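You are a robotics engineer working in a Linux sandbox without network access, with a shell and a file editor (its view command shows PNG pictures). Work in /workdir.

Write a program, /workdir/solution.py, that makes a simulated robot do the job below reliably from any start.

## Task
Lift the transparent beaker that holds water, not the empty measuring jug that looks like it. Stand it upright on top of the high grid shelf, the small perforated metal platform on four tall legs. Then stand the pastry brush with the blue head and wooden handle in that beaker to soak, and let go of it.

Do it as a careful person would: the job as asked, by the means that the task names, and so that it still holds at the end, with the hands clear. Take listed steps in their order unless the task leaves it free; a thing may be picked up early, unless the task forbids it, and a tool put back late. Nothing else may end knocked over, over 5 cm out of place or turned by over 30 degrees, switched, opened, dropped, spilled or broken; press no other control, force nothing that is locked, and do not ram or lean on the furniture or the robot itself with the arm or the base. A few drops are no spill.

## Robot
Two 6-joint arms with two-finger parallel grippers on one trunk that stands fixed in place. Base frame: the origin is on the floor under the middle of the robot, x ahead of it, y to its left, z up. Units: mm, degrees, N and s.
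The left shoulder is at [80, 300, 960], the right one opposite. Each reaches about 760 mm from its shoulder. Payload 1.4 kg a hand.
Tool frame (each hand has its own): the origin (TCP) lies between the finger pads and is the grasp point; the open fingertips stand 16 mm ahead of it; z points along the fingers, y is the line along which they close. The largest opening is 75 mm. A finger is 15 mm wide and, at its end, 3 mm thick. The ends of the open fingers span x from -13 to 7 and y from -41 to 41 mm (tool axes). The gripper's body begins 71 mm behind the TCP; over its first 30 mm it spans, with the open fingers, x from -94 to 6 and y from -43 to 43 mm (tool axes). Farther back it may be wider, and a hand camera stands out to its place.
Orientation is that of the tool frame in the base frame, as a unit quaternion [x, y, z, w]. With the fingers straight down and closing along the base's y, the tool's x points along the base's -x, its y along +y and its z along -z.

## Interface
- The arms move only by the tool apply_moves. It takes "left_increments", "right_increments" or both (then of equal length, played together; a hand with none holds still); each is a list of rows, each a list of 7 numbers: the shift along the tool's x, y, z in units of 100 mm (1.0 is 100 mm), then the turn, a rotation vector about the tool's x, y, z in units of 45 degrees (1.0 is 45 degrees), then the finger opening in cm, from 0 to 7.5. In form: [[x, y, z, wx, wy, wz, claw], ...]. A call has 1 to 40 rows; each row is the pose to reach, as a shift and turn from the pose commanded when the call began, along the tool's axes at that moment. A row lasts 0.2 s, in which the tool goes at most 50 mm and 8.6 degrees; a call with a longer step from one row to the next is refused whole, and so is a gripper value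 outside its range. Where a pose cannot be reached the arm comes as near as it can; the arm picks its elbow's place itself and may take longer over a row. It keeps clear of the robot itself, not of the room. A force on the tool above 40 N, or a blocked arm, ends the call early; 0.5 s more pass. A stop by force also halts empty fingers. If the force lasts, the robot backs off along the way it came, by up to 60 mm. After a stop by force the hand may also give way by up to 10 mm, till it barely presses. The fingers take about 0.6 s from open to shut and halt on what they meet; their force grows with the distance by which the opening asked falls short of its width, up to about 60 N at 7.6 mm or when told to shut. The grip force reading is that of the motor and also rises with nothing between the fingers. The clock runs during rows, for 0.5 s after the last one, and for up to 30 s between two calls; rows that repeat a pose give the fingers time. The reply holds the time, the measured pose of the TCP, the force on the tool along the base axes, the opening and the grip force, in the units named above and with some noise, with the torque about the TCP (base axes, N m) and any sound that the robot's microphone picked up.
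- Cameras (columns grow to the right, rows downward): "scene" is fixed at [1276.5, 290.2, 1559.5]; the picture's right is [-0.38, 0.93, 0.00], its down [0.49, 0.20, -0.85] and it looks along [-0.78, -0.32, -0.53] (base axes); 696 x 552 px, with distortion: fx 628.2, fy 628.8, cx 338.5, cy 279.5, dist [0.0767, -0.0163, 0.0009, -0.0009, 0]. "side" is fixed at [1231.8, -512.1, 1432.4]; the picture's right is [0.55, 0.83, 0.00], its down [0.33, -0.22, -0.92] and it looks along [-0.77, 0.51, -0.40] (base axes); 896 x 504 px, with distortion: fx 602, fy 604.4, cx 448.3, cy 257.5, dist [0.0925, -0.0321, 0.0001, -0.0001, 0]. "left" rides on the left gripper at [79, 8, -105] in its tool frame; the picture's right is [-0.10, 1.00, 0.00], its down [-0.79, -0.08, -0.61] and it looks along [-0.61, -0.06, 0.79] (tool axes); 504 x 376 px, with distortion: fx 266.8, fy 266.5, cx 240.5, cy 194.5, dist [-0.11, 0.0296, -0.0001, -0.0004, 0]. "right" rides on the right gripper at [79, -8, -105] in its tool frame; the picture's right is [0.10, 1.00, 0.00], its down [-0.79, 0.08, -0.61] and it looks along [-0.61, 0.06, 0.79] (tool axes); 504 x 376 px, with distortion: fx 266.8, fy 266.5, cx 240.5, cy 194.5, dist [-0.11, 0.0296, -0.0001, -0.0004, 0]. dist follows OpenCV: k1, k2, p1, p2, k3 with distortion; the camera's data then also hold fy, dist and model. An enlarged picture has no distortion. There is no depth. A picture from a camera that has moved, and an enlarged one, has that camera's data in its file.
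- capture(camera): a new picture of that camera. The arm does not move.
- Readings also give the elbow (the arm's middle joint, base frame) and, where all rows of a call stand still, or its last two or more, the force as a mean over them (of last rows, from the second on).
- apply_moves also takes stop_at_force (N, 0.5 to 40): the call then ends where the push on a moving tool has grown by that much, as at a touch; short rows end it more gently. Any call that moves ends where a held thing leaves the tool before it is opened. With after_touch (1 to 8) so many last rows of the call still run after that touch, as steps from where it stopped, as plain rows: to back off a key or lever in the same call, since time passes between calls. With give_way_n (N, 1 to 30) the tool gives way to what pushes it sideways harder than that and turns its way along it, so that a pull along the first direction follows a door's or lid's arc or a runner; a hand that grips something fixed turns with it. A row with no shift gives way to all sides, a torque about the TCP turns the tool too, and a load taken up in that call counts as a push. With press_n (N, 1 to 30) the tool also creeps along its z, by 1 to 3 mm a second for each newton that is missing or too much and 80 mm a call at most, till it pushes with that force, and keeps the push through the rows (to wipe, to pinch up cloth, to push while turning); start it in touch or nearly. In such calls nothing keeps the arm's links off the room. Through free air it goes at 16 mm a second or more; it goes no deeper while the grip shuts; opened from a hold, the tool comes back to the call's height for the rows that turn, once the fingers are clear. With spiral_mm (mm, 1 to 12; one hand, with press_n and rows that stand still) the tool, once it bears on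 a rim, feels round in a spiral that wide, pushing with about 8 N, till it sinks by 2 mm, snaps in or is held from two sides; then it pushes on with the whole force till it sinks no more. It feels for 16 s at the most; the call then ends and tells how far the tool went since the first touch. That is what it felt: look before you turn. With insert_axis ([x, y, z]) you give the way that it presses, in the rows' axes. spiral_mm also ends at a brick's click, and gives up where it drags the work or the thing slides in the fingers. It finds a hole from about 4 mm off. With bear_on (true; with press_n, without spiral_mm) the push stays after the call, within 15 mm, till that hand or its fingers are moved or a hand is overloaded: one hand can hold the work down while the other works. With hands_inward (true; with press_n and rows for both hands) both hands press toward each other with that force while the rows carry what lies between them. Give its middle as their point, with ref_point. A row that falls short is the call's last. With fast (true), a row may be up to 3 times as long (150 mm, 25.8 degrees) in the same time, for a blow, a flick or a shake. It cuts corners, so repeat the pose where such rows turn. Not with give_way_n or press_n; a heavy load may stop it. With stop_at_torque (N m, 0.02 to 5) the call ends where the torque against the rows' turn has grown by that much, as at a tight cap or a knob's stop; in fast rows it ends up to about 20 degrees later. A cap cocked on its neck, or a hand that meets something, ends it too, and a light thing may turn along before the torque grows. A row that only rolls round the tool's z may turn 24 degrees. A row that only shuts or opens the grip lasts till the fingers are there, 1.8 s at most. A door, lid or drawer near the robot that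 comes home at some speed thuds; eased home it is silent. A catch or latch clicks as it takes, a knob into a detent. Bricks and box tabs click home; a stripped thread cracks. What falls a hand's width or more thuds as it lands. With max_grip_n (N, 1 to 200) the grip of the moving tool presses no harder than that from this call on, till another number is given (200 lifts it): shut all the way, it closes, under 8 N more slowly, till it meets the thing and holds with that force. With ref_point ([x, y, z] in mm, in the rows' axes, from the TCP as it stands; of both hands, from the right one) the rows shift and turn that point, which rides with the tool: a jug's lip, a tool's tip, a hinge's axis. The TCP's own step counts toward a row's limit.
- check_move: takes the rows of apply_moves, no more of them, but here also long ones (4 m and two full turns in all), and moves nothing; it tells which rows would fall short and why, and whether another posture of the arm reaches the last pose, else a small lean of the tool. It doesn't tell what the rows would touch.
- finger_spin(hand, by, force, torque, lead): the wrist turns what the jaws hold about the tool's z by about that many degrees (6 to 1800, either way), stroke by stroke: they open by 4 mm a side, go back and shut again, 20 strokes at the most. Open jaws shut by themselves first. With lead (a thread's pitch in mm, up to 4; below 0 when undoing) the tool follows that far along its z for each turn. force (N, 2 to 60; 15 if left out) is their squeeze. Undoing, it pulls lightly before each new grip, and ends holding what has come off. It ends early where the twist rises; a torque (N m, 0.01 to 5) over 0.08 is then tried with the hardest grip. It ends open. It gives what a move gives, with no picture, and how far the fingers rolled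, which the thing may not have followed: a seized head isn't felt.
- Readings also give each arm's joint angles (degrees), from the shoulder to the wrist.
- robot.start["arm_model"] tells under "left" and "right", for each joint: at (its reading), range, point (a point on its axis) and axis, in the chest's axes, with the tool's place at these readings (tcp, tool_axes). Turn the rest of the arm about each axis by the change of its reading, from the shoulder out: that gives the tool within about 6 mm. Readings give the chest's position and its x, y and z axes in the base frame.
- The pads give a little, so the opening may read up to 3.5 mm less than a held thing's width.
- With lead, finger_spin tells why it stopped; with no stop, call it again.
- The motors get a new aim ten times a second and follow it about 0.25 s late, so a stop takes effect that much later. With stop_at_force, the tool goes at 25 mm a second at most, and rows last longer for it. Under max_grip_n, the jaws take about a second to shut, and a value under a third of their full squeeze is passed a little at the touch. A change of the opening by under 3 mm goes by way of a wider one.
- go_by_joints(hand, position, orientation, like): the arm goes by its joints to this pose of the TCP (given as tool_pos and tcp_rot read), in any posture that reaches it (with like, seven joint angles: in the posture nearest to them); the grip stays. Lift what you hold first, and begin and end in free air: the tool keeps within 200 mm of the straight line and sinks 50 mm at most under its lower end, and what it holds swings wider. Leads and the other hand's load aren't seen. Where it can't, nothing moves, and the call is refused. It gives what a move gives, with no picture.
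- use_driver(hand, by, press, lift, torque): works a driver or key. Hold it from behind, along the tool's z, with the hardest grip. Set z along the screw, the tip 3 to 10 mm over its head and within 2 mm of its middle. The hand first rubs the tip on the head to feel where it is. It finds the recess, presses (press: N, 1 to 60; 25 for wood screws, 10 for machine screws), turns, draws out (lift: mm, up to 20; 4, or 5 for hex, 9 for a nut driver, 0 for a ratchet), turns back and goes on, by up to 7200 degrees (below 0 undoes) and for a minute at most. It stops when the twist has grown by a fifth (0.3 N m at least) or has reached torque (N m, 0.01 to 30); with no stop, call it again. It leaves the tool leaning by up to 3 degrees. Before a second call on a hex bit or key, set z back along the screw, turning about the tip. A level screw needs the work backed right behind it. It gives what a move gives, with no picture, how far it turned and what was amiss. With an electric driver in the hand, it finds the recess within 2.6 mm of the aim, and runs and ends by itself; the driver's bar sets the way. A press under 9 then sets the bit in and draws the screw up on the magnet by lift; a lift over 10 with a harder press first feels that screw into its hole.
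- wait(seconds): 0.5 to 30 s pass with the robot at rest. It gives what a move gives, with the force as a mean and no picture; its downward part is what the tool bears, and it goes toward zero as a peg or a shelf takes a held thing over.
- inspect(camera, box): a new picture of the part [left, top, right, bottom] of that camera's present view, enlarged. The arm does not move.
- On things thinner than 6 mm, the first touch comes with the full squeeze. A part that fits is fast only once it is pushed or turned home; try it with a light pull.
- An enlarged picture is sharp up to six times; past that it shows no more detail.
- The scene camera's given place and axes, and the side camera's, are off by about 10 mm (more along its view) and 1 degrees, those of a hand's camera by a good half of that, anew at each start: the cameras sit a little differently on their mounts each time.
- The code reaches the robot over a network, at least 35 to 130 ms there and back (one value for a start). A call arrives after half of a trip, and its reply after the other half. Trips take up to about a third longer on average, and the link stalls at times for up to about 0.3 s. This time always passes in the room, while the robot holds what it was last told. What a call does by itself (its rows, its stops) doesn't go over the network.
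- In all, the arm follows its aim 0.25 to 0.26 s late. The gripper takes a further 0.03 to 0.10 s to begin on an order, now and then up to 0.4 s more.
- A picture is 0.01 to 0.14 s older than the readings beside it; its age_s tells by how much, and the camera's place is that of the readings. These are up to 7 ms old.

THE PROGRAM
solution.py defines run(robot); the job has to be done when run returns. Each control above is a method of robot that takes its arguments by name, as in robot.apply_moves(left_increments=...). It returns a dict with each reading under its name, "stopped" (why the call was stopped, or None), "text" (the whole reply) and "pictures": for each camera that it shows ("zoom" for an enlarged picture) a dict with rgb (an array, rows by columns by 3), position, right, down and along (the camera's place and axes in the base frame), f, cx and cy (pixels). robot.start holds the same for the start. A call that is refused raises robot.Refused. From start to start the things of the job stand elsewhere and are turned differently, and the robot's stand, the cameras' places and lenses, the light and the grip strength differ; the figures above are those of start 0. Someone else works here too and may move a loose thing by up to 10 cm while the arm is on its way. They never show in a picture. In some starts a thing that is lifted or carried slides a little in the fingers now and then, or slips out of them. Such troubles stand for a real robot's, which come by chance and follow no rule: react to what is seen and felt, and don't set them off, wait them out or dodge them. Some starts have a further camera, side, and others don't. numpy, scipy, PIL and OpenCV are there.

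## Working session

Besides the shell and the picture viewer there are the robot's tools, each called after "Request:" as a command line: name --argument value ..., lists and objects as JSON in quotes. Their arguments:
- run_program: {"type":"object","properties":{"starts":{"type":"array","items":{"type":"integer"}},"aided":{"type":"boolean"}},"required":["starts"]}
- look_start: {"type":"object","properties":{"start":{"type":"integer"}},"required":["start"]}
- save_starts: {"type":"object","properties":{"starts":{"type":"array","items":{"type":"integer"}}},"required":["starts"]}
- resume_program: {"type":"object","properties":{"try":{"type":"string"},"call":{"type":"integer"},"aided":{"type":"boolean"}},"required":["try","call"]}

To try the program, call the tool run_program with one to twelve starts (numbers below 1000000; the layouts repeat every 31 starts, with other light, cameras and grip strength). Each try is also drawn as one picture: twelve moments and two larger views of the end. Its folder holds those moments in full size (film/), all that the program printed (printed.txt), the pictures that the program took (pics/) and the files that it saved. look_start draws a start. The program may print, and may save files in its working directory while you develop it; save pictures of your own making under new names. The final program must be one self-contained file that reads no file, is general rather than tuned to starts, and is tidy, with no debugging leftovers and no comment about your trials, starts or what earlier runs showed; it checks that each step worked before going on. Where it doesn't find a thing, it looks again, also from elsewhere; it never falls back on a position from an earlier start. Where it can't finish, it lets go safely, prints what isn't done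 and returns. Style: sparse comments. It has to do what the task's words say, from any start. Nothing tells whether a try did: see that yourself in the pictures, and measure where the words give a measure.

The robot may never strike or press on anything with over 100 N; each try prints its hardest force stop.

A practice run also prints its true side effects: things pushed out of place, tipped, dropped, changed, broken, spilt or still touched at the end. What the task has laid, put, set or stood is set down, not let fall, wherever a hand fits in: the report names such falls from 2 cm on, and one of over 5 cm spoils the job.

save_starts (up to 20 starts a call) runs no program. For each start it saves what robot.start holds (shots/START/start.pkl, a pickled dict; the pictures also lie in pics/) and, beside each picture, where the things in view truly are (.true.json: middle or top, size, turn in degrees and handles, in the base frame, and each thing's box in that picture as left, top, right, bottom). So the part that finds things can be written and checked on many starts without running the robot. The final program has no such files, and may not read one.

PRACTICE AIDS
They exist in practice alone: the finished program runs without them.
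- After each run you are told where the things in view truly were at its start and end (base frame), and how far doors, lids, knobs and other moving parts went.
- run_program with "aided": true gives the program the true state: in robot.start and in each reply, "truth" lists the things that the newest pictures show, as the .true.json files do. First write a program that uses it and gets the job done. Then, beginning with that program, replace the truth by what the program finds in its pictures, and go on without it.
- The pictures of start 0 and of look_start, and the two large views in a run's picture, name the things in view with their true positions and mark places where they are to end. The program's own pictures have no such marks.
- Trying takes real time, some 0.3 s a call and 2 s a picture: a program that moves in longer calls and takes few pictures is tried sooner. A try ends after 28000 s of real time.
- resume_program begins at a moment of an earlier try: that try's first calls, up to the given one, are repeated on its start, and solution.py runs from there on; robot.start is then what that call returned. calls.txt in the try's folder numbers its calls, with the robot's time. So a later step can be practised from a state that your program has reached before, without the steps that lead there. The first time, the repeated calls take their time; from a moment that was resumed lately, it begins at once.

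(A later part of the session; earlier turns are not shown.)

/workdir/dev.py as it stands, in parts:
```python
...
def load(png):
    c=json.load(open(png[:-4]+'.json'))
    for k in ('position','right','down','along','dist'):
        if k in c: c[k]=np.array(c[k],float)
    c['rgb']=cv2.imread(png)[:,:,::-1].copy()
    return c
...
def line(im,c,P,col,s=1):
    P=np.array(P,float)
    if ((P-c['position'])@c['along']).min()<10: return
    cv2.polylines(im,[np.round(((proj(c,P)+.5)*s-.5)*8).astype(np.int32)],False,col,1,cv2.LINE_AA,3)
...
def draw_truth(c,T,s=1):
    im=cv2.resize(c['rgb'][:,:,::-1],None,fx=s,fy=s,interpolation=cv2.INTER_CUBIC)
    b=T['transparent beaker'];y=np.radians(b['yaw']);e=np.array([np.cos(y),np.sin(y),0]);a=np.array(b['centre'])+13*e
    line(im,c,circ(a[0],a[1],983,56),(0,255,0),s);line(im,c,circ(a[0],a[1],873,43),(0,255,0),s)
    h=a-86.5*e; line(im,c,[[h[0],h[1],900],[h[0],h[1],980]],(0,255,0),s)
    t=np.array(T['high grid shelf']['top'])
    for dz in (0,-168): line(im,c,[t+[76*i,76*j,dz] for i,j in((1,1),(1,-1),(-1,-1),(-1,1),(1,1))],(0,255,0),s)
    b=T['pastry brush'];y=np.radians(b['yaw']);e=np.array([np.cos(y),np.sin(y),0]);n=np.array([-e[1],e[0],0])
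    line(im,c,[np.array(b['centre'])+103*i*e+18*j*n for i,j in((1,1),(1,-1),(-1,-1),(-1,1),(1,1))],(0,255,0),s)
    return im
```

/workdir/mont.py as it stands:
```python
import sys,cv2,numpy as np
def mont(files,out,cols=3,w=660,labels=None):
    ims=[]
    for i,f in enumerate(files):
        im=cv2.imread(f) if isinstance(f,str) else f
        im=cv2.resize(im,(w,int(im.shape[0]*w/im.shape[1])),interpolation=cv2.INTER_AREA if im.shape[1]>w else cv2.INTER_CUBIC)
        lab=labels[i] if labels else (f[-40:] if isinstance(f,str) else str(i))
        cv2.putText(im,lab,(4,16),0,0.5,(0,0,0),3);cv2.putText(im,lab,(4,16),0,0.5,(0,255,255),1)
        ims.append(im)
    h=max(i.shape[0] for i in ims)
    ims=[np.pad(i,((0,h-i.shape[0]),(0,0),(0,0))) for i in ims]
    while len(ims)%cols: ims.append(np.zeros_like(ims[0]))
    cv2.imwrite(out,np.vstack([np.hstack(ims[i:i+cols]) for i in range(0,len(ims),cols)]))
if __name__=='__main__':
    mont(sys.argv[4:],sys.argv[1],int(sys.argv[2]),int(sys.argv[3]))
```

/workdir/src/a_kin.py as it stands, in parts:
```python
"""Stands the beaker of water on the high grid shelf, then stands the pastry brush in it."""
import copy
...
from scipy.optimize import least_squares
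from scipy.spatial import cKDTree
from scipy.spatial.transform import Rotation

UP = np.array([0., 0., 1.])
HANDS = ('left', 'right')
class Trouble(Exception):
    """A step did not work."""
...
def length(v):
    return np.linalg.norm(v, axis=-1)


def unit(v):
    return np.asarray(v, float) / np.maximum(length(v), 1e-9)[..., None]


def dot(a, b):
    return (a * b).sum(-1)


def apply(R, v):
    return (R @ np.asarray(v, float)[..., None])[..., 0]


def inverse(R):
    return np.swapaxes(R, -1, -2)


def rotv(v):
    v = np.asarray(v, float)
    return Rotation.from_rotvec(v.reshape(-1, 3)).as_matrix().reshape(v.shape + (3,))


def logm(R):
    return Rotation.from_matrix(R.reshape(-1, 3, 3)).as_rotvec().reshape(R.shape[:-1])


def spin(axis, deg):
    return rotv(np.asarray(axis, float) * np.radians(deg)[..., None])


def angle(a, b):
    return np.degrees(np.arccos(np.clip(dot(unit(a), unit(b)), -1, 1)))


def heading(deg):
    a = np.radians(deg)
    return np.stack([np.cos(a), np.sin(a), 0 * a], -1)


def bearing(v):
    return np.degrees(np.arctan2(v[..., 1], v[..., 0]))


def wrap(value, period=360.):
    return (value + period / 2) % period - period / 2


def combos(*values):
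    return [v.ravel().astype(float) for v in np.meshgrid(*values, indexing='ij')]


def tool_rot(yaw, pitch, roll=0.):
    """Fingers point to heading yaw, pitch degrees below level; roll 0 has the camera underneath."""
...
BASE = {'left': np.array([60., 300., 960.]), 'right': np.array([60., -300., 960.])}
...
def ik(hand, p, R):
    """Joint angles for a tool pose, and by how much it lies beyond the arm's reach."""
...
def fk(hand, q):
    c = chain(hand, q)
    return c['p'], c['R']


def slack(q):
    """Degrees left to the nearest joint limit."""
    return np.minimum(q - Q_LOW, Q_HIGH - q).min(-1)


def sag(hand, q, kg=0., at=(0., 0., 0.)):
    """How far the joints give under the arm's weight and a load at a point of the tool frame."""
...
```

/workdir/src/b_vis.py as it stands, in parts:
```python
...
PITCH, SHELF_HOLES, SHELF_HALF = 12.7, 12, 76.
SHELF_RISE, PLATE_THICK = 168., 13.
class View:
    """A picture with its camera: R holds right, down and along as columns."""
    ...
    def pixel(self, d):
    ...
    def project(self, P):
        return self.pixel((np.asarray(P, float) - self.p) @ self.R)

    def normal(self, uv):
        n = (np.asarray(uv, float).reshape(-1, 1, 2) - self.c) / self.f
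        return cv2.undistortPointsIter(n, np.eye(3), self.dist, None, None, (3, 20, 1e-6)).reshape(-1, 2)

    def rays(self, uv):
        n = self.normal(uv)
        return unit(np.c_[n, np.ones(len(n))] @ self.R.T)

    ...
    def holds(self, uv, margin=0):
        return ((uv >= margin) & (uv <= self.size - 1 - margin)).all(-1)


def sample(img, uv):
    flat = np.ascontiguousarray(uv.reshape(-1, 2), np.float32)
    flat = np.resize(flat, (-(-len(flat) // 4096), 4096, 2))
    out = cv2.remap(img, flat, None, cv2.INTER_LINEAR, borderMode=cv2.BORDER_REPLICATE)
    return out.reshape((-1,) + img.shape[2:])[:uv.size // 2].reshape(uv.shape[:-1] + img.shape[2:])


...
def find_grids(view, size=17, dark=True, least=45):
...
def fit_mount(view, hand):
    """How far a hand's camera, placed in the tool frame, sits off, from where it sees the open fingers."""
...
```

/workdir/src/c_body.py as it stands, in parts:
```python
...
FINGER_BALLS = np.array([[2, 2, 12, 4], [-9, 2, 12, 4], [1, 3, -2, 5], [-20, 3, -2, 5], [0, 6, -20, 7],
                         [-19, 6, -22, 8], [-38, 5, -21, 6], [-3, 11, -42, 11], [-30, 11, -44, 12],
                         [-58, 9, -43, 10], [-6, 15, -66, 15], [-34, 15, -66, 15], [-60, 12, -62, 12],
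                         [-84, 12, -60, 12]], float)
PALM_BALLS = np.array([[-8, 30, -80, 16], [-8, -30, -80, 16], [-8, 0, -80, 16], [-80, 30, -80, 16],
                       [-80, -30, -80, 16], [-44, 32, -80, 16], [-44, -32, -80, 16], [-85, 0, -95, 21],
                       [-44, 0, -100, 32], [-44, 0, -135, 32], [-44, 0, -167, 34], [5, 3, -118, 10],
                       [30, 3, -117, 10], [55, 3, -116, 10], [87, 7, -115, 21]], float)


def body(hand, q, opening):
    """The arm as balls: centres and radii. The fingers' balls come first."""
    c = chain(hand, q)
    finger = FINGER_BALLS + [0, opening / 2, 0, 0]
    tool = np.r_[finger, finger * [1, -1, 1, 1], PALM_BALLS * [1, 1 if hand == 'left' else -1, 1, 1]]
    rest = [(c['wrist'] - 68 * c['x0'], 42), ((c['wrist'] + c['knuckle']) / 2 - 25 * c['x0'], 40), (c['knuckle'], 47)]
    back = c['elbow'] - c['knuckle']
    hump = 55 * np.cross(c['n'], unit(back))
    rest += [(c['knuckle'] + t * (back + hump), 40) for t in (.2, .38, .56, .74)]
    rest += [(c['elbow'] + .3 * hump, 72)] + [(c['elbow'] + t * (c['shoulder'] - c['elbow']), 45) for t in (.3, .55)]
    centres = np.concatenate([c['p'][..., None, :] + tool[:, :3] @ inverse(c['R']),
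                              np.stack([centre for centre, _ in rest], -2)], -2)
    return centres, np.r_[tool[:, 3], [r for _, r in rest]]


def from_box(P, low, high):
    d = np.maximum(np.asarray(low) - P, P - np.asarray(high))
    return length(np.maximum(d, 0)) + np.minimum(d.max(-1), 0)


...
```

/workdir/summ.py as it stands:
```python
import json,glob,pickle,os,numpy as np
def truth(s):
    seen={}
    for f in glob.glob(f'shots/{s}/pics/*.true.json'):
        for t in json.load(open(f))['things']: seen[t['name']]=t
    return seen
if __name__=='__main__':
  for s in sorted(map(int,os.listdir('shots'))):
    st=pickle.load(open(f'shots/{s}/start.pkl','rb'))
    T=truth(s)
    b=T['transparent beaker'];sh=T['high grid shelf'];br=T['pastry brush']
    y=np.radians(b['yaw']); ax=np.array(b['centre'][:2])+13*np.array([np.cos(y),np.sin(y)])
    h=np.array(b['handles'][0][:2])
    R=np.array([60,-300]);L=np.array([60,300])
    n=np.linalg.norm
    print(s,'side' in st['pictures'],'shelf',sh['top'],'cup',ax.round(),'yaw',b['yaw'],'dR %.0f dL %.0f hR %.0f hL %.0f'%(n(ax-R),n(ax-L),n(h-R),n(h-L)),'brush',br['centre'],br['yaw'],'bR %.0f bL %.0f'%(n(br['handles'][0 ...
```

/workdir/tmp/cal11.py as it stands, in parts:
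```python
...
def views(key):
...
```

```bash
cd /workdir && cat > tmp/br1.py <<'E'
import sys; sys.path.insert(0,'.')
from dev import *
exec(open('src/a_kin.py').read()+open('src/b_vis.py').read())
V=pickle.load(open('tmp/views.pkl','rb')); ims=[];labs=[]
for s,D in V.items():
    if s==2: continue
    b=D['T']['pastry brush']; c=np.array(b['centre']); e=heading(b['yaw']); n=heading(b['yaw']+90)
    cand=[]
    for pic in D['pics']:
        v=View(pic); E=c+np.array([[-103],[0],[103]])*e; uv=v.project(E)
        if v.holds(uv,5).all() and (uv[:,1]<165+1.1*np.abs(uv[:,0]-245)).all() and ((E-v.p)@v.R[:,2]>0).all():
            cand.append((length(v.p-c),np.degrees(np.arcsin(unit(v.p-c)[2])),v,pic))
    print(s,[(round(a),round(b)) for a,b,_,_ in cand])
    for d,el,v,pic in sorted(cand,key=lambda t:t[0])[:3]:
        U,W=np.meshgrid(np.arange(-120,120,.25),np.arange(-30,30,.25))
        P=c+U[...,None]*e+W[...,None]*n; P[...,2]=866
        im=sample(v.rgb,v.project(P))[:,:,::-1].copy()
        for u in range(-120,120,10): cv2.line(im,(int((u+120)*4),0),(int((u+120)*4),14 if u%50 else 30),(0,0,255),1)
        for w in range(-30,30,10): cv2.line(im,(0,int((w+30)*4)),(14,int((w+30)*4)),(0,0,255),1)
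        o=v.p-c; ims.append(im); labs.append(f'{s} {pic["hand"]} cam {o@e:.0f} {o@n:.0f} {o[2]:.0f}')
mont(ims,'tmp/a.png',2,960,labs)
E
python3 tmp/br1.py
```

```text
12 [(518, 50), (734, 28), (716, 39), (729, 29), (692, 29), (702, 30), (692, 31), (658, 16), (734, 33)]
5 [(361, 67), (333, 35), (479, 25), (714, 32), (679, 33), (611, 34), (621, 32)]
17 [(675, 31), (688, 31), (622, 33), (605, 36)]
9 [(716, 30), (710, 32), (643, 23), (719, 27), (619, 27), (613, 48)]
28 [(435, 30), (657, 30), (704, 33), (596, 20), (643, 31)]
```

View /workdir/tmp/a.png

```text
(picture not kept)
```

```bash
cd /workdir && cat >> src/c_body.py <<'E'


def from_rod(P, a, b, radius):
    a, way = np.asarray(a, float), np.subtract(b, a)
    return length(P - a - np.clip(dot(P - a, way) / dot(way, way), 0, 1)[..., None] * way) - radius


def ring(radius, height, turns):
    return heading(turns) * radius + UP * height


class Thing:
    """A rigid thing with its own frame."""

    def __init__(self, p, R):
        self.p, self.R = np.array(p, float), np.array(R, float)

    def at(self, local):
        return self.p + np.asarray(local, float) @ self.R.T

    def away(self, P):
        return self.distance((P - self.p) @ self.R)

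    def carried(self, p, R):
        return type(self)(p + R @ self.p, R @ self.R)

    def seen_from(self, p, R):
        return type(self)((self.p - p) @ R, R.T @ self.R)


class Beaker(Thing):
    """Origin in the middle of the foot, z up, x towards the spout."""
    HEIGHT, FOOT, RIM, HANDLE, ROD = 110., 43., 55., 86.5, 8.5
    KG, MIDDLE = .35, (-5., 0., 35.)
    BALLS = np.r_[np.c_[ring(33, 11, np.arange(0, 360, 30)), np.full(12, 11)],
                  np.c_[ring(43, 96, np.arange(0, 360, 30)), np.full(12, 14)],
                  [[0, 0, 55, 49], [62, 0, 101, 10], [-86.5, 0, 27, 9], [-86.5, 0, 60, 9], [-86.5, 0, 99, 11]]]

    @classmethod
    def wall(cls, height):
        return cls.FOOT + (cls.RIM - cls.FOOT) * np.clip(height / cls.HEIGHT, 0, 1)

    @classmethod
    def from_wall(cls, P):
        over = np.maximum(P[..., 2] - cls.HEIGHT + 2, 0)
        return np.hypot(length(P[..., :2]) - cls.wall(P[..., 2]), over) - 2

    @classmethod
    def from_bridge(cls, P):
        return np.minimum(from_box(P, [-98, -10.5, 104], [-55, 10.5, 109]), from_rod(P, [-55, 0, 94], [-74, 0, 104], 5))

    @classmethod
    def from_spout(cls, P):
        return from_rod(P, [44, 0, 92], [62, 0, 102], 10)

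    @classmethod
    def from_handle(cls, P):
        return from_rod(P, [-cls.HANDLE, 0, 24], [-cls.HANDLE, 0, 100], cls.ROD)

    @classmethod
    def distance(cls, P):
        return np.min([cls.from_wall(P), cls.from_bridge(P), cls.from_spout(P), cls.from_handle(P)], 0)


class Brush(Thing):
    """Origin at the bristles' tip, x along the handle, z out of the flat side."""
    LONG, HEAD, WIDE, THICK = 206., 58., 35., 11.
    KG, MIDDLE = .03, (80., 0., 0.)
    BALLS = np.array([[x, y, 0, 6] for x in (6, 29, 52) for y in (-12, 12)]
                     + [[x, 0, 0, 7] for x in range(70, 200, 16)], float)

    @classmethod
    def width(cls, x):
        return np.interp(x, [58, 85, 120, 160, 195], [25, 20, 16, 16, 17.5])

    @classmethod
    def distance(cls, P):
        return np.minimum(from_box(P, [0, -17.5, -5.5], [cls.HEAD, 17.5, 5.5]),
                          from_box(P, [cls.HEAD, -10, -4.5], [cls.LONG, 10, 4.5]))
E
cat > src/d_arm.py <<'E'


# ---------------------------------------------------------------- one arm

# What the readings leave out: joint offsets, base shift, base tilt, camera shift, camera turn, joint softness.
USUAL = np.array([.15, -.3, .3, 0, 0, 0, 1.3, -1.6, -2, 0, -.9, 0, 0, 1, -.1, -.3, 0, .85, .9, .7, 1.35])
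SPREAD = np.array([.45, .5, .4, 3.3, 2, 2.8, 2.5, 3.2, 1.6, .3, .5, .8, .5, .7, .45, .3, .4, .25, .25, .25, .5])
REST = np.array([0., 26.6, 93.2, 60., 0., 0.])
NO_LOAD = (0., (0., 0., 0.))


class Arm:
    """Moves one arm. Poses and angles are the true ones, unless they are called read."""

    def __init__(self, robot, hand):
        self.robot, self.hand, self.errors = robot, hand, USUAL.copy()
        self.claw, self.held, self.trim, self.known = 75., None, np.zeros(6), False
        self.take(robot.start)
        self.aim = self.read
        p, R = fk(hand, self.read)
        self.lens = View(robot.start['pictures'][hand])
        self.lens.p, self.lens.R = (self.lens.p - p) @ R, R.T @ self.lens.R
        self.lens.p = self.lens.p + fit_mount(self.lens, hand)[0]

    def take(self, reply):
        R = Rotation.from_quat(reply[self.hand + '_tcp_rot']).as_matrix()
        self.read = ik(self.hand, np.array(reply[self.hand + '_tool_pos'], float), R)[0]
        self.opening, self.force = reply[self.hand + '_opening'], np.array(reply[self.hand + '_force'], float)
        self.stopped = reply.get('stopped')

    def load(self):
        return (self.held.KG, self.held.at(self.held.MIDDLE)) if self.held else NO_LOAD

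    def stand(self, x):
        slip = fk(self.hand, REST + np.r_[0, 0, 0, x[3:6]])[0] - fk(self.hand, REST)[0]
        return BASE[self.hand] + x[6:9] - slip, rotv(np.radians([x[9], x[10], 0]))

    def bend(self, q, x, load):
        return x[:6] + sag(self.hand, q, *load) * np.r_[1, x[17:21], 1]

    def true(self, read, x, load):
        p, R = fk(self.hand, read + self.bend(read, x, load))
        origin, tilt = self.stand(x)
        return origin + (p - BASE[self.hand]) @ tilt.T, tilt @ R

    def camera(self, p, R, x):
        return p + R @ (self.lens.p + x[11:14]), R @ rotv(np.radians(x[14:17])) @ self.lens.R

    def as_read(self, p, R):
        origin, tilt = self.stand(self.errors)
        q = ik(self.hand, BASE[self.hand] + (p - origin) @ tilt, tilt.T @ R)[0]
        return q - self.bend(q, self.errors, self.load())

    def pose(self):
        return self.true(self.read, self.errors, self.load())

    def joints(self):
        return ik(self.hand, *self.pose())[0]

    def solve(self, p, R):
        """Joint angles for a pose, and the degrees that they keep from the limits."""
        q = ik(self.hand, p, R)[0]
        return q, np.minimum(slack(q), slack(self.as_read(p, R)))

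    def play(self, read, **options):
        (p0, R0), (p, R) = fk(self.hand, self.aim), fk(self.hand, read)
        rows = np.c_[(p - p0) @ R0 / 100, logm(R0.T @ R) / (np.pi / 4), np.full(len(read), self.claw / 10)]
        self.take(self.robot.apply_moves(**{self.hand + '_increments': rows.tolist()}, **options))
        self.aim = read[-1]
        if self.stopped:
            self.aim, self.trim = self.read, np.zeros(6)
            raise Trouble(f'the {self.hand} arm was stopped: {self.stopped}')

    def follow(self, p, R, speed=1., **options):
        """Goes smoothly through closely spaced poses, the first of which is about the present one."""
        read = self.as_read(p, R) + self.trim
        read += (self.aim - read[0]) * np.linspace(1, 0, len(read))[:, None]
        lag = np.abs(np.diff(ik(self.hand, p, R)[0] - read, axis=0)).max(1)
        p, R = fk(self.hand, read)
        times = np.max([np.abs(np.diff(read, axis=0)).max(1) / 20, length(np.diff(p, axis=0)) / 110, lag / 3,
                        np.degrees(length(logm(inverse(R[:-1]) @ R[1:]))) / 18], 0) / speed + 1e-4
        clock = np.r_[0, np.cumsum(times)]
        parts = int(clock[-1] / 4.8) + 1
        for k in range(parts):
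            u = np.linspace(0, 1, int(7.5 * clock[-1] / parts) + 3)[1:]
            u = np.r_[u, [1] * (3 if k == parts - 1 else 0)]
            when = (k + u * u * (3 - 2 * u)) * clock[-1] / parts
            self.play(np.stack([np.interp(when, clock, joint) for joint in read.T], 1), **options)

    def line(self, p, R, speed=.5, **options):
        self.follow(*between(*self.pose(), p, R), speed, **options)

    def settle(self, p, R, within=1.):
        """Takes out the error at which the soft joints come to rest."""
        want = self.as_read(p, R)
        for _ in range(5):
            now, turned = self.pose()
            if length(now - p) < within and np.degrees(length(logm(turned.T @ R))) < .6 * within:
                break
            self.trim = np.clip(self.aim - want + .85 * (want - self.read), -2.5, 2.5)
            self.play(self.aim + (want + self.trim - self.aim) * np.array([[.3], [.7], [1], [1], [1]]))

    def grip(self, opening, force=200.):
        self.claw = opening
        self.play(np.array([self.aim] * 7), max_grip_n=force)

    def rest(self, seconds=.5):
        self.take(self.robot.wait(seconds=seconds))


def between(p0, R0, p1, R1, count=30):
    t = np.linspace(0, 1, count)[:, None]
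    return p0 + t * (p1 - p0), R0 @ rotv(t * logm(R0.T @ R1))
E
```

```text
(no output)
```

```bash
cd /workdir && cat > src/f_scene.py <<'E'


# ---------------------------------------------------------------- the room, as far as it has been seen

class Scene:
    def __init__(self, robot):
        self.robot, self.rng = robot, np.random.default_rng(0)
        self.arms = [Arm(robot, hand) for hand in HANDS]
        self.views = []
        self.shelf = self.plate = self.beaker = self.brush = None

    def other(self, arm):
        return self.arms[arm is self.arms[0]]

    def table(self):
        return self.shelf.p[2] - SHELF_RISE - PLATE_THICK

    def look(self, arm):
        arm.rest(1.5 if arm.read[2] < 50 else .5)
        view = View(self.robot.capture(camera=arm.hand)['pictures'][arm.hand])
        view.arm, view.read, view.load, view.opening = arm, arm.read, arm.load(), arm.opening
        view.grids = [grid for grid in find_grids(view) if grid.rms < .35]
        self.views.append(view)
        self.place_views()
        if view.grids:
            self.calibrate()
        return view

    def place_views(self):
        for view in self.views:
            arm = view.arm
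            view.p, view.R = arm.camera(*arm.true(view.read, arm.errors, view.load), arm.errors)

    def calibrate(self):
        """Fits the shelf's place and both arms' errors to all the perforation seen so far."""
        seen = [(view, grid, view.p + view.R @ grid.spot) for view in self.views for grid in view.grids]
        if self.shelf is None:
            lowest = min(spot[2] for _, _, spot in seen)
            tops = [Thing(spot, spin(UP, bearing(view.R @ grid.axes[:, 0]))) for view, grid, spot in seen
                    if grid.whole and abs(spot[2] - lowest - SHELF_RISE) < 40]
            if not tops:
                return
            self.shelf = tops[0]
        marks = {arm: [] for arm in self.arms}
        for view, grid, spot in seen:
            drop = SHELF_RISE * (spot[2] < self.shelf.p[2] - SHELF_RISE / 2)
            if abs(spot[2] + drop - self.shelf.p[2]) < 40 and not view.load[0]:
                centred = grid.whole and length((spot - self.shelf.p)[:2]) < 50
                weight = 1 / np.r_[np.hypot(.12, 3 * grid.doubt), 1, 1, 1] * [1, 1, 1, centred, centred, 1]
                marks[view.arm].append((view.read, grid.spot, grid.axes, drop * UP,
                                        weight * np.interp(view.read[2], [28, 45], [.25, 1])))
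                view.arm.known |= centred
        marks = {arm: [np.array(column) for column in zip(*rows)] for arm, rows in marks.items() if rows}
        n = len(USUAL)
        start = np.r_[self.arms[0].errors, self.arms[1].errors, self.shelf.p, bearing(self.shelf.R[:, 0])]
        usual, spread = np.r_[USUAL, USUAL, start[-4:]], np.r_[SPREAD, SPREAD, 100, 100, 100, 30]

        def misfit(x):
            out = []
            for arm, (read, spots, axes, drops, weights) in marks.items():
                errors = x[n * self.arms.index(arm):][:n]
                p, R = arm.camera(*arm.true(read, errors, NO_LOAD), errors)
                axes = R @ axes
                out.append(weights * np.c_[np.degrees(axes[:, :2, 2]), wrap(bearing(axes[..., 0]) - x[-1], 90),
                                           p + apply(R, spots) + drops - x[-4:-1]])
            return np.r_[3 * np.arcsinh(np.concatenate(out).ravel() / 3), (x - usual) / spread]

        x = least_squares(misfit, start, x_scale=spread, max_nfev=12).x
        self.arms[0].errors, self.arms[1].errors = x[:n], x[n:2 * n]
        self.shelf = Thing(x[-4:-1], spin(UP, x[-1]))
        self.place_views()
        holes = np.concatenate([view.p + (grid.spot + grid.points @ grid.axes.T) @ view.R.T for view, grid, _ in seen])
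        holes = (holes - self.shelf.p) @ self.shelf.R
        holes = holes[(np.abs(holes[:, 2] + SHELF_RISE) < 8) & (np.abs(holes[:, :2]).max(1) > SHELF_HALF + 15)]
        if len(holes):
            self.plate = np.r_[holes.min(0)[:2] - 8, -999], np.r_[holes.max(0)[:2] + 8, -SHELF_RISE]

    def from_fixtures(self, P):
        if self.shelf is None:
            return from_box(P, [470, -2000, 0], [2000, 2000, 1080])
        local = (P - self.shelf.p) @ self.shelf.R
        d = np.minimum(from_box(local, [-SHELF_HALF, -SHELF_HALF, -999], [SHELF_HALF, SHELF_HALF, 0]),
                       P[..., 2] - self.table())
        return d if self.plate is None else np.minimum(d, from_box(local, *self.plate))

    def from_things(self, P, but=None):
        d = np.full(P.shape[:-1], 999.)
        if self.beaker is None and self.shelf is not None and not any(arm.held for arm in self.arms):
            d = P[..., 2] - self.table() - PLATE_THICK - Beaker.HEIGHT
        for thing in (self.beaker, self.brush):
            if thing is not None and thing is not but:
                d = np.minimum(d, thing.away(P))
        return d

    def from_arm(self, P, arm):
        centres, radii = balls(arm.hand, arm.joints(), arm.opening, arm.held)
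        return (cdist(P.reshape(-1, 3), centres) - radii).min(1).reshape(P.shape[:-1])

    def gaps(self, arm, q, opening, held=None, but=None, alone=False):
        """The clearance of each ball of the arm and of what it holds."""
        P, radii = balls(arm.hand, q, opening, held)
        d = np.minimum(self.from_fixtures(P), self.from_things(P, but))
        d[..., :TOOL_BALLS] = np.minimum(d[..., :TOOL_BALLS], P[..., :TOOL_BALLS, 0] - 170)
        return (d if alone else np.minimum(d, self.from_arm(P, self.other(arm)))) - radii

    def route(self, start, goal, spread, gaps, margins):
        """Waypoints from start to goal that keep their distance, or gain it quickly near the ends."""
        ends = np.array([start, goal])
        at_ends, t = gaps(ends), np.linspace(0, 1, 28)[:, None]

        def clear(a, b, margin):
            path = a[..., None, :] + t * (b - a)[..., None, :]
            ramp = at_ends - 2 + .5 * margin * length((path[..., None, :] - ends) / spread)
            return (gaps(path) >= np.minimum(margin, ramp.min(-1))).all(-1)

        for margin in margins:
            if clear(start, goal, margin):
                return ends
            vias = start + self.rng.random((900, 1)) * (goal - start)
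            vias += self.rng.normal(size=vias.shape) * spread * self.rng.random((900, 1))
            vias = vias[gaps(vias) > margin]
            vias = vias[np.argsort(length((vias - start) / spread) + length((vias - goal) / spread))][:240]
            firsts, lasts = [], []
            for batch in np.array_split(vias, len(vias) // 30 + 1) if len(vias) else []:
                out, home = clear(start, batch, margin), clear(batch, goal, margin)
                if (out & home).any():
                    return np.array([start, batch[out & home][0], goal])
                firsts += list(batch[out])
                lasts += list(batch[home])
            for first in firsts[:12] if lasts else []:
                linked = np.flatnonzero(clear(first, np.array(lasts[:20]), margin))
                if len(linked):
                    return np.array([start, first, lasts[linked[0]], goal])
        return None

    def travel(self, arm, goal, speed=1.):
        def gaps(q):
            return np.minimum(self.gaps(arm, q, arm.opening, arm.held).min(-1), 50 + 20 * slack(q))

        way = self.route(arm.joints(), goal, np.array([25., 30, 30, 35, 35, 45]), gaps, (45, 25, 10))
        if way is None:
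            raise Trouble(f'no free way for the {arm.hand} arm')
        arm.trim = np.zeros(6)
        for a, b in zip(way, way[1:]):
            arm.follow(*fk(arm.hand, np.linspace(a, b, 60)), speed)

    def view_from(self, arm, targets, far=(190, 340), steep=(30, 85), earlier=()):
        """Looks at the targets with shut fingers, from a place and posture unlike those of earlier views."""
        n, rng, middle = 6000, self.rng, targets.mean(0)
        turn, rise = rng.uniform(-180, 180, n), rng.uniform(*steep, n)
        sight = arm.lens.rays(rng.uniform([110, 50], [390, 170], (n, 2)))
        R = tool_rot(turn, rise, rng.uniform(-180, 180, n))
        eye = middle - R[..., 2] * rng.uniform(*far, (n, 1))
        R = R @ inverse(tool_rot(bearing(sight), -np.degrees(np.arcsin(sight[:, 2]))))
        q, free = arm.solve(eye - R @ arm.lens.p, R)
        uv = arm.lens.pixel((targets - eye[:, None]) @ (R @ arm.lens.R))
        shown = (arm.lens.holds(uv, 14) & (uv[..., 1] < 160 + 1.1 * np.abs(uv[..., 0] - 245))).mean(1)
        ok = (free > (4 if arm.known else 10)) & (q[:, 2] > 42) & (q[:, 2] < 128) & (shown > .6)
        q, eye, shown = q[ok], eye[ok], shown[ok]
        if not len(q):
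            return None
        lines = targets + (eye[:, None] - targets) * np.linspace(.15, .9, 8)[:, None, None, None]
        blocked = self.from_arm(lines, self.other(arm)) < 8
        if self.shelf is not None:
            blocked |= self.from_fixtures(lines) < 0
        score = 8 * (shown - blocked.any(0).mean(-1)) - length(eye - middle) / 200 - length(q - arm.joints()) / 200
        if earlier:
            score += np.minimum(np.min([angle(eye - middle, view.p - middle) for view in earlier], 0), 50) / 30
            score += np.minimum(np.min([length(q - view.read) for view in earlier], 0), 90) / 80
        score[self.gaps(arm, q, 0., arm.held).min(-1) < (30 if arm.known else 55)] = -np.inf
        for k in np.argsort(-score)[:4]:
            if score[k] > -np.inf:
                if arm.claw and not arm.held:
                    arm.grip(0.)
                try:
                    self.travel(arm, q[k])
                    return self.look(arm)
                except Trouble as trouble:
                    print(trouble)
        return None
E
python3 - <<'E'
s=open('/workdir/src/a_kin.py').read()
s=s.replace("from scipy.spatial import cKDTree\n","from scipy.spatial import cKDTree\nfrom scipy.spatial.distance import cdist\n")
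open('/workdir/src/a_kin.py','w').write(s)
s=open('/workdir/src/c_body.py').read()
s=s.replace('''def body(hand, q, opening):
    """The arm as balls: centres and radii. The fingers' balls come first."""''','''FINGERS = 2 * len(FINGER_BALLS)
TOOL_BALLS = FINGERS + len(PALM_BALLS)
ARM_BALLS = TOOL_BALLS + 10


def balls(hand, q, opening, held=None):
    """Centres and radii of balls that fill the fingers, the palm, the arm and what it holds, in this order."""''')
s=s.replace("[87, 7, -115, 21]], float)\n\n\nFINGERS","[87, 7, -115, 21]], float)\nFINGERS")
s=s.replace('''    centres = np.concatenate([c['p'][..., None, :] + tool[:, :3] @ inverse(c['R']),
                              np.stack([centre for centre, _ in rest], -2)], -2)
    return centres, np.r_[tool[:, 3], [r for _, r in rest]]''','''    load = np.c_[held.at(held.BALLS[:, :3]), held.BALLS[:, 3]] if held else np.zeros((0, 4))
    p, turn = c['p'][..., None, :], inverse(c['R'])
    centres = [p + tool[:, :3] @ turn, np.stack([centre for centre, _ in rest], -2), p + load[:, :3] @ turn]
    return np.concatenate(centres, -2), np.r_[tool[:, 3], [r for _, r in rest], load[:, 3]]''')
open('/workdir/src/c_body.py','w').write(s)
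E
cat > fake.py <<'E'
"""Kinematic stand-in for offline planning checks."""
import sys,time,glob,pickle; sys.path.insert(0,'/workdir')
from dev import *
from summ import truth
exec(''.join(open(f).read() for f in sorted(glob.glob('/workdir/src/[a-x]_*.py'))))
np.set_printoptions(suppress=True,linewidth=220,precision=1)
class Fake:
    class Refused(Exception): pass
    def __init__(s,n):
        s.start=pickle.load(open(f'/workdir/shots/{n}/start.pkl','rb')); s.t=0; s.calls=0
        s.P={h:(np.array(s.start[h+'_tool_pos']),Rotation.from_quat(s.start[h+'_tcp_rot']).as_matrix()) for h in HANDS}; s.o={h:75. for h in HANDS}
    def reply(s):
        r={'stopped':None}
        for h in HANDS: r.update({h+'_tool_pos':s.P[h][0],h+'_tcp_rot':Rotation.from_matrix(s.P[h][1]).as_quat(),h+'_opening':s.o[h],h+'_force':np.zeros(3)})
        return r
    def apply_moves(s,**k):
        for h in HANDS:
            if h+'_increments' in k:
                r=np.array(k[h+'_increments']); assert len(r)<=40; d=np.diff(np.r_[np.zeros((1,6)),r[:,:6]],axis=0)
                assert length(d[:,:3]).max()<.5 and length(d[:,3:]).max()*45<8.6,(length(d[:,:3]).max(),length(d[:,3:]).max()*45)
                p,R=s.P[h]; s.P[h]=p+R@r[-1,:3]*100,R@rotv(r[-1,3:6]*np.pi/4); s.o[h]=r[-1,6]*10; s.t+=.2*len(r)+.5; s.calls+=1
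        return s.reply()
    def wait(s,seconds): s.t+=seconds; return s.reply()
def true_things(T):
    b=T['transparent beaker']; c=np.array(b['centre'])+13*heading(b['yaw']); c[2]=b['foot_top_z'][0]
    r=T['pastry brush']; e=heading(r['yaw'])
    return Beaker(c,spin(UP,b['yaw'])),Brush(np.array(r['centre'])+103*e-.5*UP,spin(UP,r['yaw']+180))
def staged(n,cls=None):
    sc=(cls or Scene)(Fake(n)); T=truth(n)
    sc.shelf=Thing(T['high grid shelf']['top'],np.eye(3)); sc.plate=np.array([38,102,-999.]),np.array([400,292,-168.])
    sc.beaker,sc.brush=true_things(T)
    for a in sc.arms:
        a.known=True; a.follow(*fk(a.hand,np.linspace(a.joints(),[0,-5,80,70,0,0],30)))
    return sc
E
cat > tmp/gr1.py <<'E'
import sys; sys.path.insert(0,'.')
from fake import *
def handle_grasps():
    turn,pitch,h=combos(np.arange(-105,106,7.5),[0,5,10,15,20,25,30,40],[62,70,78,86])
    R=tool_rot(turn,pitch); return np.c_[0*h-86.5,0*h,h]+R[...,2]*0,R,np.c_[turn,pitch,h]
def rim_grasps():
    az,way,pitch=combos(np.arange(0,360,7.5),[-1,1],[10,15,20,25,30,35,45,60])
    R=tool_rot(az+90*way,pitch); R=rotv(heading(az+90)*np.radians(6.2))@R
    depth=np.minimum(42*np.tan(np.radians(pitch)),24); L=depth/np.tan(np.radians(pitch))
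    tip=ring(53,(110-depth)[:,None],az)+heading(az+90*way)*(L/2)[:,None]
    return tip-R@[6,0,16],R,np.c_[az,way,pitch]
for n in range(31):
    sc=staged(n); c=sc.beaker; out=f'{n:2d}'
    for kind,(p,R,par),op in (('H',handle_grasps(),34),('R',rim_grasps(),22)):
      for arm in sc.arms:
        q,free=arm.solve(c.at(p),c.R@R); P,r=balls(arm.hand,q,op); L=(P-c.p)@c.R
        g=sc.gaps(arm,q,op,but=c,alone=True).min(-1); rest=(c.distance(L)-r)[:,FINGERS:].min(-1)
        if kind=='H': f=(np.minimum(c.from_wall(L),c.from_bridge(L)+4)-r)[:,:FINGERS].min(-1)
        else: f=(np.min([c.from_spout(L),c.from_bridge(L),c.from_handle(L)],0)-r)[:,:FINGERS].min(-1)
        ok=(free>3)&(g>8)&(rest>8)&(f>3)
        pl=np.zeros(len(q),bool)
        for k in np.flatnonzero(ok):
            S=spin(UP,np.arange(0,360,5.)); good=True
            for up in (0,25):
                q2,f2=arm.solve(sc.shelf.p+UP*up+S@p[k],S@R[k]); good=good&(f2>3)&(sc.gaps(arm,q2,op,but=c,alone=True).min(-1)>10)
            pl[k]=good.any()
        if kind=='H': out+=f' | H{arm.hand[0]} {ok.sum():3d}/{pl.sum():3d} '+(f'turn{np.abs(par[pl,0]).min():4.0f} q3 {q[pl,2].max():3.0f}' if pl.any() else ' '*15)
        else: out+=f' | R{arm.hand[0]} {ok.sum():3d}/{pl.sum():3d} '+(f'pitch{par[pl,2].max():3.0f}' if pl.any() else ' '*8)+(f'({par[ok,2].max():2.0f})' if ok.any() else '    ')
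    print(out,flush=True)
E
time python3 tmp/gr1.py
```

```text
 0 | Hl   5/  0                 | Hr  69/ 69 turn   0 q3  73 | Rl   0/  0              | Rr   0/  0             
 1 | Hl   0/  0                 | Hr   0/  0                 | Rl  25/  0         (15) | Rr  50/ 50 pitch 35(35)
 2 | Hl   0/  0                 | Hr   0/  0                 | Rl   0/  0              | Rr   1/  1 pitch 10(10)
 3 | Hl  23/ 20 turn  30 q3  73 | Hr   0/  0                 | Rl  28/  0         (30) | Rr  13/ 13 pitch 30(30)
 4 | Hl 112/  7 turn   0 q3  79 | Hr  94/ 94 turn   0 q3  81 | Rl   1/  0         (10) | Rr   1/  1 pitch 10(10)
 5 | Hl   0/  0                 | Hr   1/  1 turn  68 q3  80 | Rl   3/  0         (10) | Rr  26/ 26 pitch 30(30)
 6 | Hl 113/  2 turn  22 q3  69 | Hr  34/ 34 turn  22 q3  64 | Rl   0/  0              | Rr   0/  0             
 7 | Hl 192/115 turn   0 q3 100 | Hr  34/ 34 turn  22 q3  71 | Rl  52/  0         (25) | Rr   2/  2 pitch 10(10)
 8 | Hl   0/  0                 | Hr   0/  0                 | Rl  20/  0         (15) | Rr  17/ 17 pitch 20(20)
 9 | Hl   0/  0                 | Hr   0/  0                 | Rl  15/  0         (15) | Rr   0/  0             
10 | Hl 137/  1 turn  22 q3  68 | Hr 122/122 turn   0 q3 100 | Rl   6/  0         (10) | Rr  30/ 30 pitch 30(30)
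11 | Hl 200/ 60 turn   0 q3  92 | Hr  92/ 92 turn   0 q3  90 | Rl  27/  0         (20) | Rr  12/ 12 pitch 25(25)
12 | Hl 183/114 turn   0 q3 102 | Hr 101/101 turn   0 q3  88 | Rl  68/  0         (30) | Rr   9/  9 pitch 20(20)
13 | Hl 161/ 53 turn   0 q3  95 | Hr 137/137 turn   0 q3  97 | Rl  41/  0         (25) | Rr  32/ 32 pitch 25(25)
14 | Hl  64/  0                 | Hr 128/128 turn   0 q3  88 | Rl   0/  0              | Rr  13/ 13 pitch 15(15)
15 | Hl 184/ 43 turn   0 q3  88 | Hr  71/ 71 turn   0 q3  83 | Rl  28/  0         (20) | Rr  10/ 10 pitch 20(20)
16 | Hl  21/  0                 | Hr   0/  0                 | Rl   0/  0              | Rr   6/  6 pitch 30(30)
17 | Hl 152/ 47 turn   0 q3  95 | Hr 137/137 turn   0 q3  97 | Rl  41/  0         (25) | Rr  32/ 32 pitch 25(25)
18 | Hl   0/  0                 | Hr   0/  0                 | Rl   0/  0              | Rr   0/  0             
19 | Hl  89/  5 turn   0 q3  72 | Hr 137/137 turn   0 q3 105 | Rl   0/  0              | Rr  28/ 28 pitch 30(30)
20 | Hl   0/  0                 | Hr   0/  0                 | Rl  27/  0         (20) | Rr  60/ 60 pitch 35(35)
21 | Hl  47/  2 turn  15 q3  58 | Hr   1/  1 turn  68 q3  39 | Rl   9/  0         (15) | Rr   4/  4 pitch 20(20)
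22 | Hl 105/  4 turn   0 q3  77 | Hr  92/ 92 turn   0 q3  81 | Rl   1/  0         (10) | Rr   1/  1 pitch 10(10)
23 | Hl   0/  0                 | Hr   0/  0                 | Rl   0/  0              | Rr   8/  8 pitch 20(20)
24 | Hl 103/ 41 turn   0 q3  78 | Hr 101/101 turn   0 q3  91 | Rl   2/  0         (10) | Rr   8/  8 pitch 20(20)
25 | Hl   0/  0                 | Hr   0/  0                 | Rl  62/  0         (25) | Rr  42/ 42 pitch 30(30)
26 | Hl   0/  0                 | Hr   0/  0                 | Rl  15/  0         (15) | Rr  17/ 17 pitch 25(25)
27 | Hl  14/  0                 | Hr  66/ 66 turn  15 q3 101 | Rl   2/  0         (10) | Rr  27/ 27 pitch 25(25)
28 | Hl  53/ 20 turn   0 q3  66 | Hr   9/  9 turn   0 q3  52 | Rl   0/  0              | Rr   0/  0             
29 | Hl   0/  0                 | Hr   0/  0                 | Rl  63/  0         (25) | Rr  40/ 40 pitch 35(35)
30 | Hl   0/  0                 | Hr   0/  0                 | Rl  55/  0         (25) | Rr  26/ 26 pitch 20(20)
real	0m24.480s
user	0m23.944s
sys	0m0.792s
```

```bash
cd /workdir && cat > src/h_survey.py <<'E'


# ---------------------------------------------------------------- looking around

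def patch(half, height=0.):
    x, y = combos([-1, 0, 1], [-1, 0, 1])
    return np.c_[half * x, half * y, np.full(9, height)]


def find_shelf(scene):
    left, right = scene.arms
    for arm, y in [(right, -200), (right, -200), (right, -80), (left, 80), (right, -360), (left, 240)] * 2:
        scene.view_from(arm, patch(110) + [600, y, 1020], far=(260, 380), earlier=scene.views)
        if scene.shelf is not None:
            return
    raise Trouble('the grid shelf was not found')


def learn_arm(scene, arm):
    """Looks at the shelf from several postures, which shows how the arm's readings err."""
    for _ in range(8):
        own = [view for view in scene.views if view.arm is arm]
        if sum(any(grid.whole for grid in view.grids) for view in own) >= 3:
            return
        scene.view_from(arm, scene.shelf.at(patch(70)), far=(190, 400), steep=(27, 85), earlier=own)
    if not arm.known:
        raise Trouble(f'the {arm.hand} camera did not see the shelf')


def park(scene, arm):
    scene.travel(arm, np.array([0., -5, 80, 70, 0, 0]))
E
cat > build.sh <<'E'
#!/bin/bash
# usage: build.sh extra.py ...   (modules + extras -> solution.py)
cd /workdir; cat src/[a-x]_*.py "$@" > solution.py; python3 -m py_compile solution.py
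E
chmod +x build.sh
cat > tmp/dev_common.py <<'E'


import pickle, time
np.set_printoptions(suppress=True,linewidth=220,precision=1)
def truth_of(r): return {t['name']: t for t in r['truth']}
def true_beaker(T):
    b=T['transparent beaker']; c=np.array(b['centre'])+13*heading(b['yaw']); c[2]=b['foot_top_z'][0]
    return Beaker(c,spin(UP,b['yaw']))
def true_brush(T):
    r=T['pastry brush']; e=heading(r['yaw'])
    return Brush(np.array(r['centre'])+103*e-.5*UP,spin(UP,r['yaw']+180))
def dump(scene,**more):
    pickle.dump(dict(views=[dict(rgb=v.rgb,position=v.p,right=v.R[:,0],down=v.R[:,1],along=v.R[:,2],f=v.f[0],fy=v.f[1],cx=v.c[0],cy=v.c[1],dist=v.dist,hand=v.arm.hand,read=v.read,opening=v.opening,tool=v.arm.true(v.read,v.arm.errors,v.load),tag=getattr(v,'tag',''),T=getattr(v,'T',None)) for v in scene.views],
        shelf=(scene.shelf.p,scene.shelf.R) if scene.shelf else None,plate=scene.plate,errors=[a.errors for a in scene.arms],**more),open('views.pkl','wb'))
E
cat > tmp/test_rim.py <<'E'
def rim(az,way,pitch,L):
    R=rotv(heading(az+90)*np.radians(6.2))@tool_rot(az+90*way,pitch)
    depth=L*np.tan(np.radians(pitch))
    tip=ring(52.5,110-depth,az)+heading(az+90*way)*L/2
    return tip-R@[6,0,16],R
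def run(robot):
    sc=Scene(robot); T=truth_of(robot.start)
    find_shelf(sc); print('shelf',sc.shelf.p,len(sc.views))
    for arm in sc.arms[::-1]:
        learn_arm(sc,arm); park(sc,arm); print(arm.hand,len(sc.views),arm.errors,sc.shelf.p,T['high grid shelf']['top'])
    off=sc.shelf.p-T['high grid shelf']['top']
    def show(tag):
        r=robot.capture(camera='scene'); T.update(truth_of(r)); b=T['transparent beaker']
        print('   ',tag,{k:b[k] for k in ('centre','yaw','tilt','foot_top_z')},'tcp',arm.pose()[0]-off,'open',arm.opening,'F',arm.force,'trim',arm.trim,flush=True)
        c=true_beaker(T); c.p+=off; return c
    arm=sc.arms[1]
    try:
      for pitch,L in ((30,38),(25,42),(20,42),(15,42),(15,30),(10,42)):
        c=sc.beaker=show('before'); sc.brush=true_brush(T)
        best=None
        for az in np.arange(0,360,5.):
          for way in (-1,1):
            p,R=rim(az,way,pitch,L); p,R=c.at(p),c.R@R; q,free=arm.solve(p,R); P,r=balls(arm.hand,q,24); Lc=(P-c.p)@c.R
            g=sc.gaps(arm,q,24,but=c).min(); f=(np.min([c.from_spout(Lc),c.from_bridge(Lc),c.from_handle(Lc)],0)-r).min()
            s=min(free,g/2,f*2)
            if best is None or s>best[0]: best=s,p,R,q,az,way
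        s,p,R,q,az,way=best; print('pitch',pitch,L,'az',az,way,'score',s,q)
        if s<1: continue
        back=unit(R[:,2]*[1,1,0]); pre=p+UP*(L*np.tan(np.radians(pitch))+18)-25*back
        arm.grip(24.); sc.travel(arm,arm.solve(pre,R)[0]); print('   rest error',arm.pose()[0]-pre); arm.settle(pre,R); print('   settled',arm.pose()[0]-pre)
        sc.look(arm).tag='pre'
        arm.line(p+UP*3,R,.3); print('   line',arm.pose()[0]-p); arm.settle(p,R); print('   settled',arm.pose()[0]-p); sc.look(arm).tag='at'; show('around')
        arm.grip(0.); show('shut'); arm.held=c.seen_from(p,R); sc.beaker=None
        up=p+UP*30-15*back; arm.line(up,R,.2); show('lifted'); sc.look(arm).tag='held'
        arm.line(up+UP*10-30*back,R,.6); arm.line(up,R,.6); arm.rest(4); show('moved')
        arm.line(p+UP*2,R,.2); show('down'); arm.held=None; arm.grip(24.); show('open'); arm.line(pre,R,.3)
    finally:
        dump(sc,T=T)
E
./build.sh tmp/dev_common.py tmp/test_rim.py
```

```text
(no output)
```

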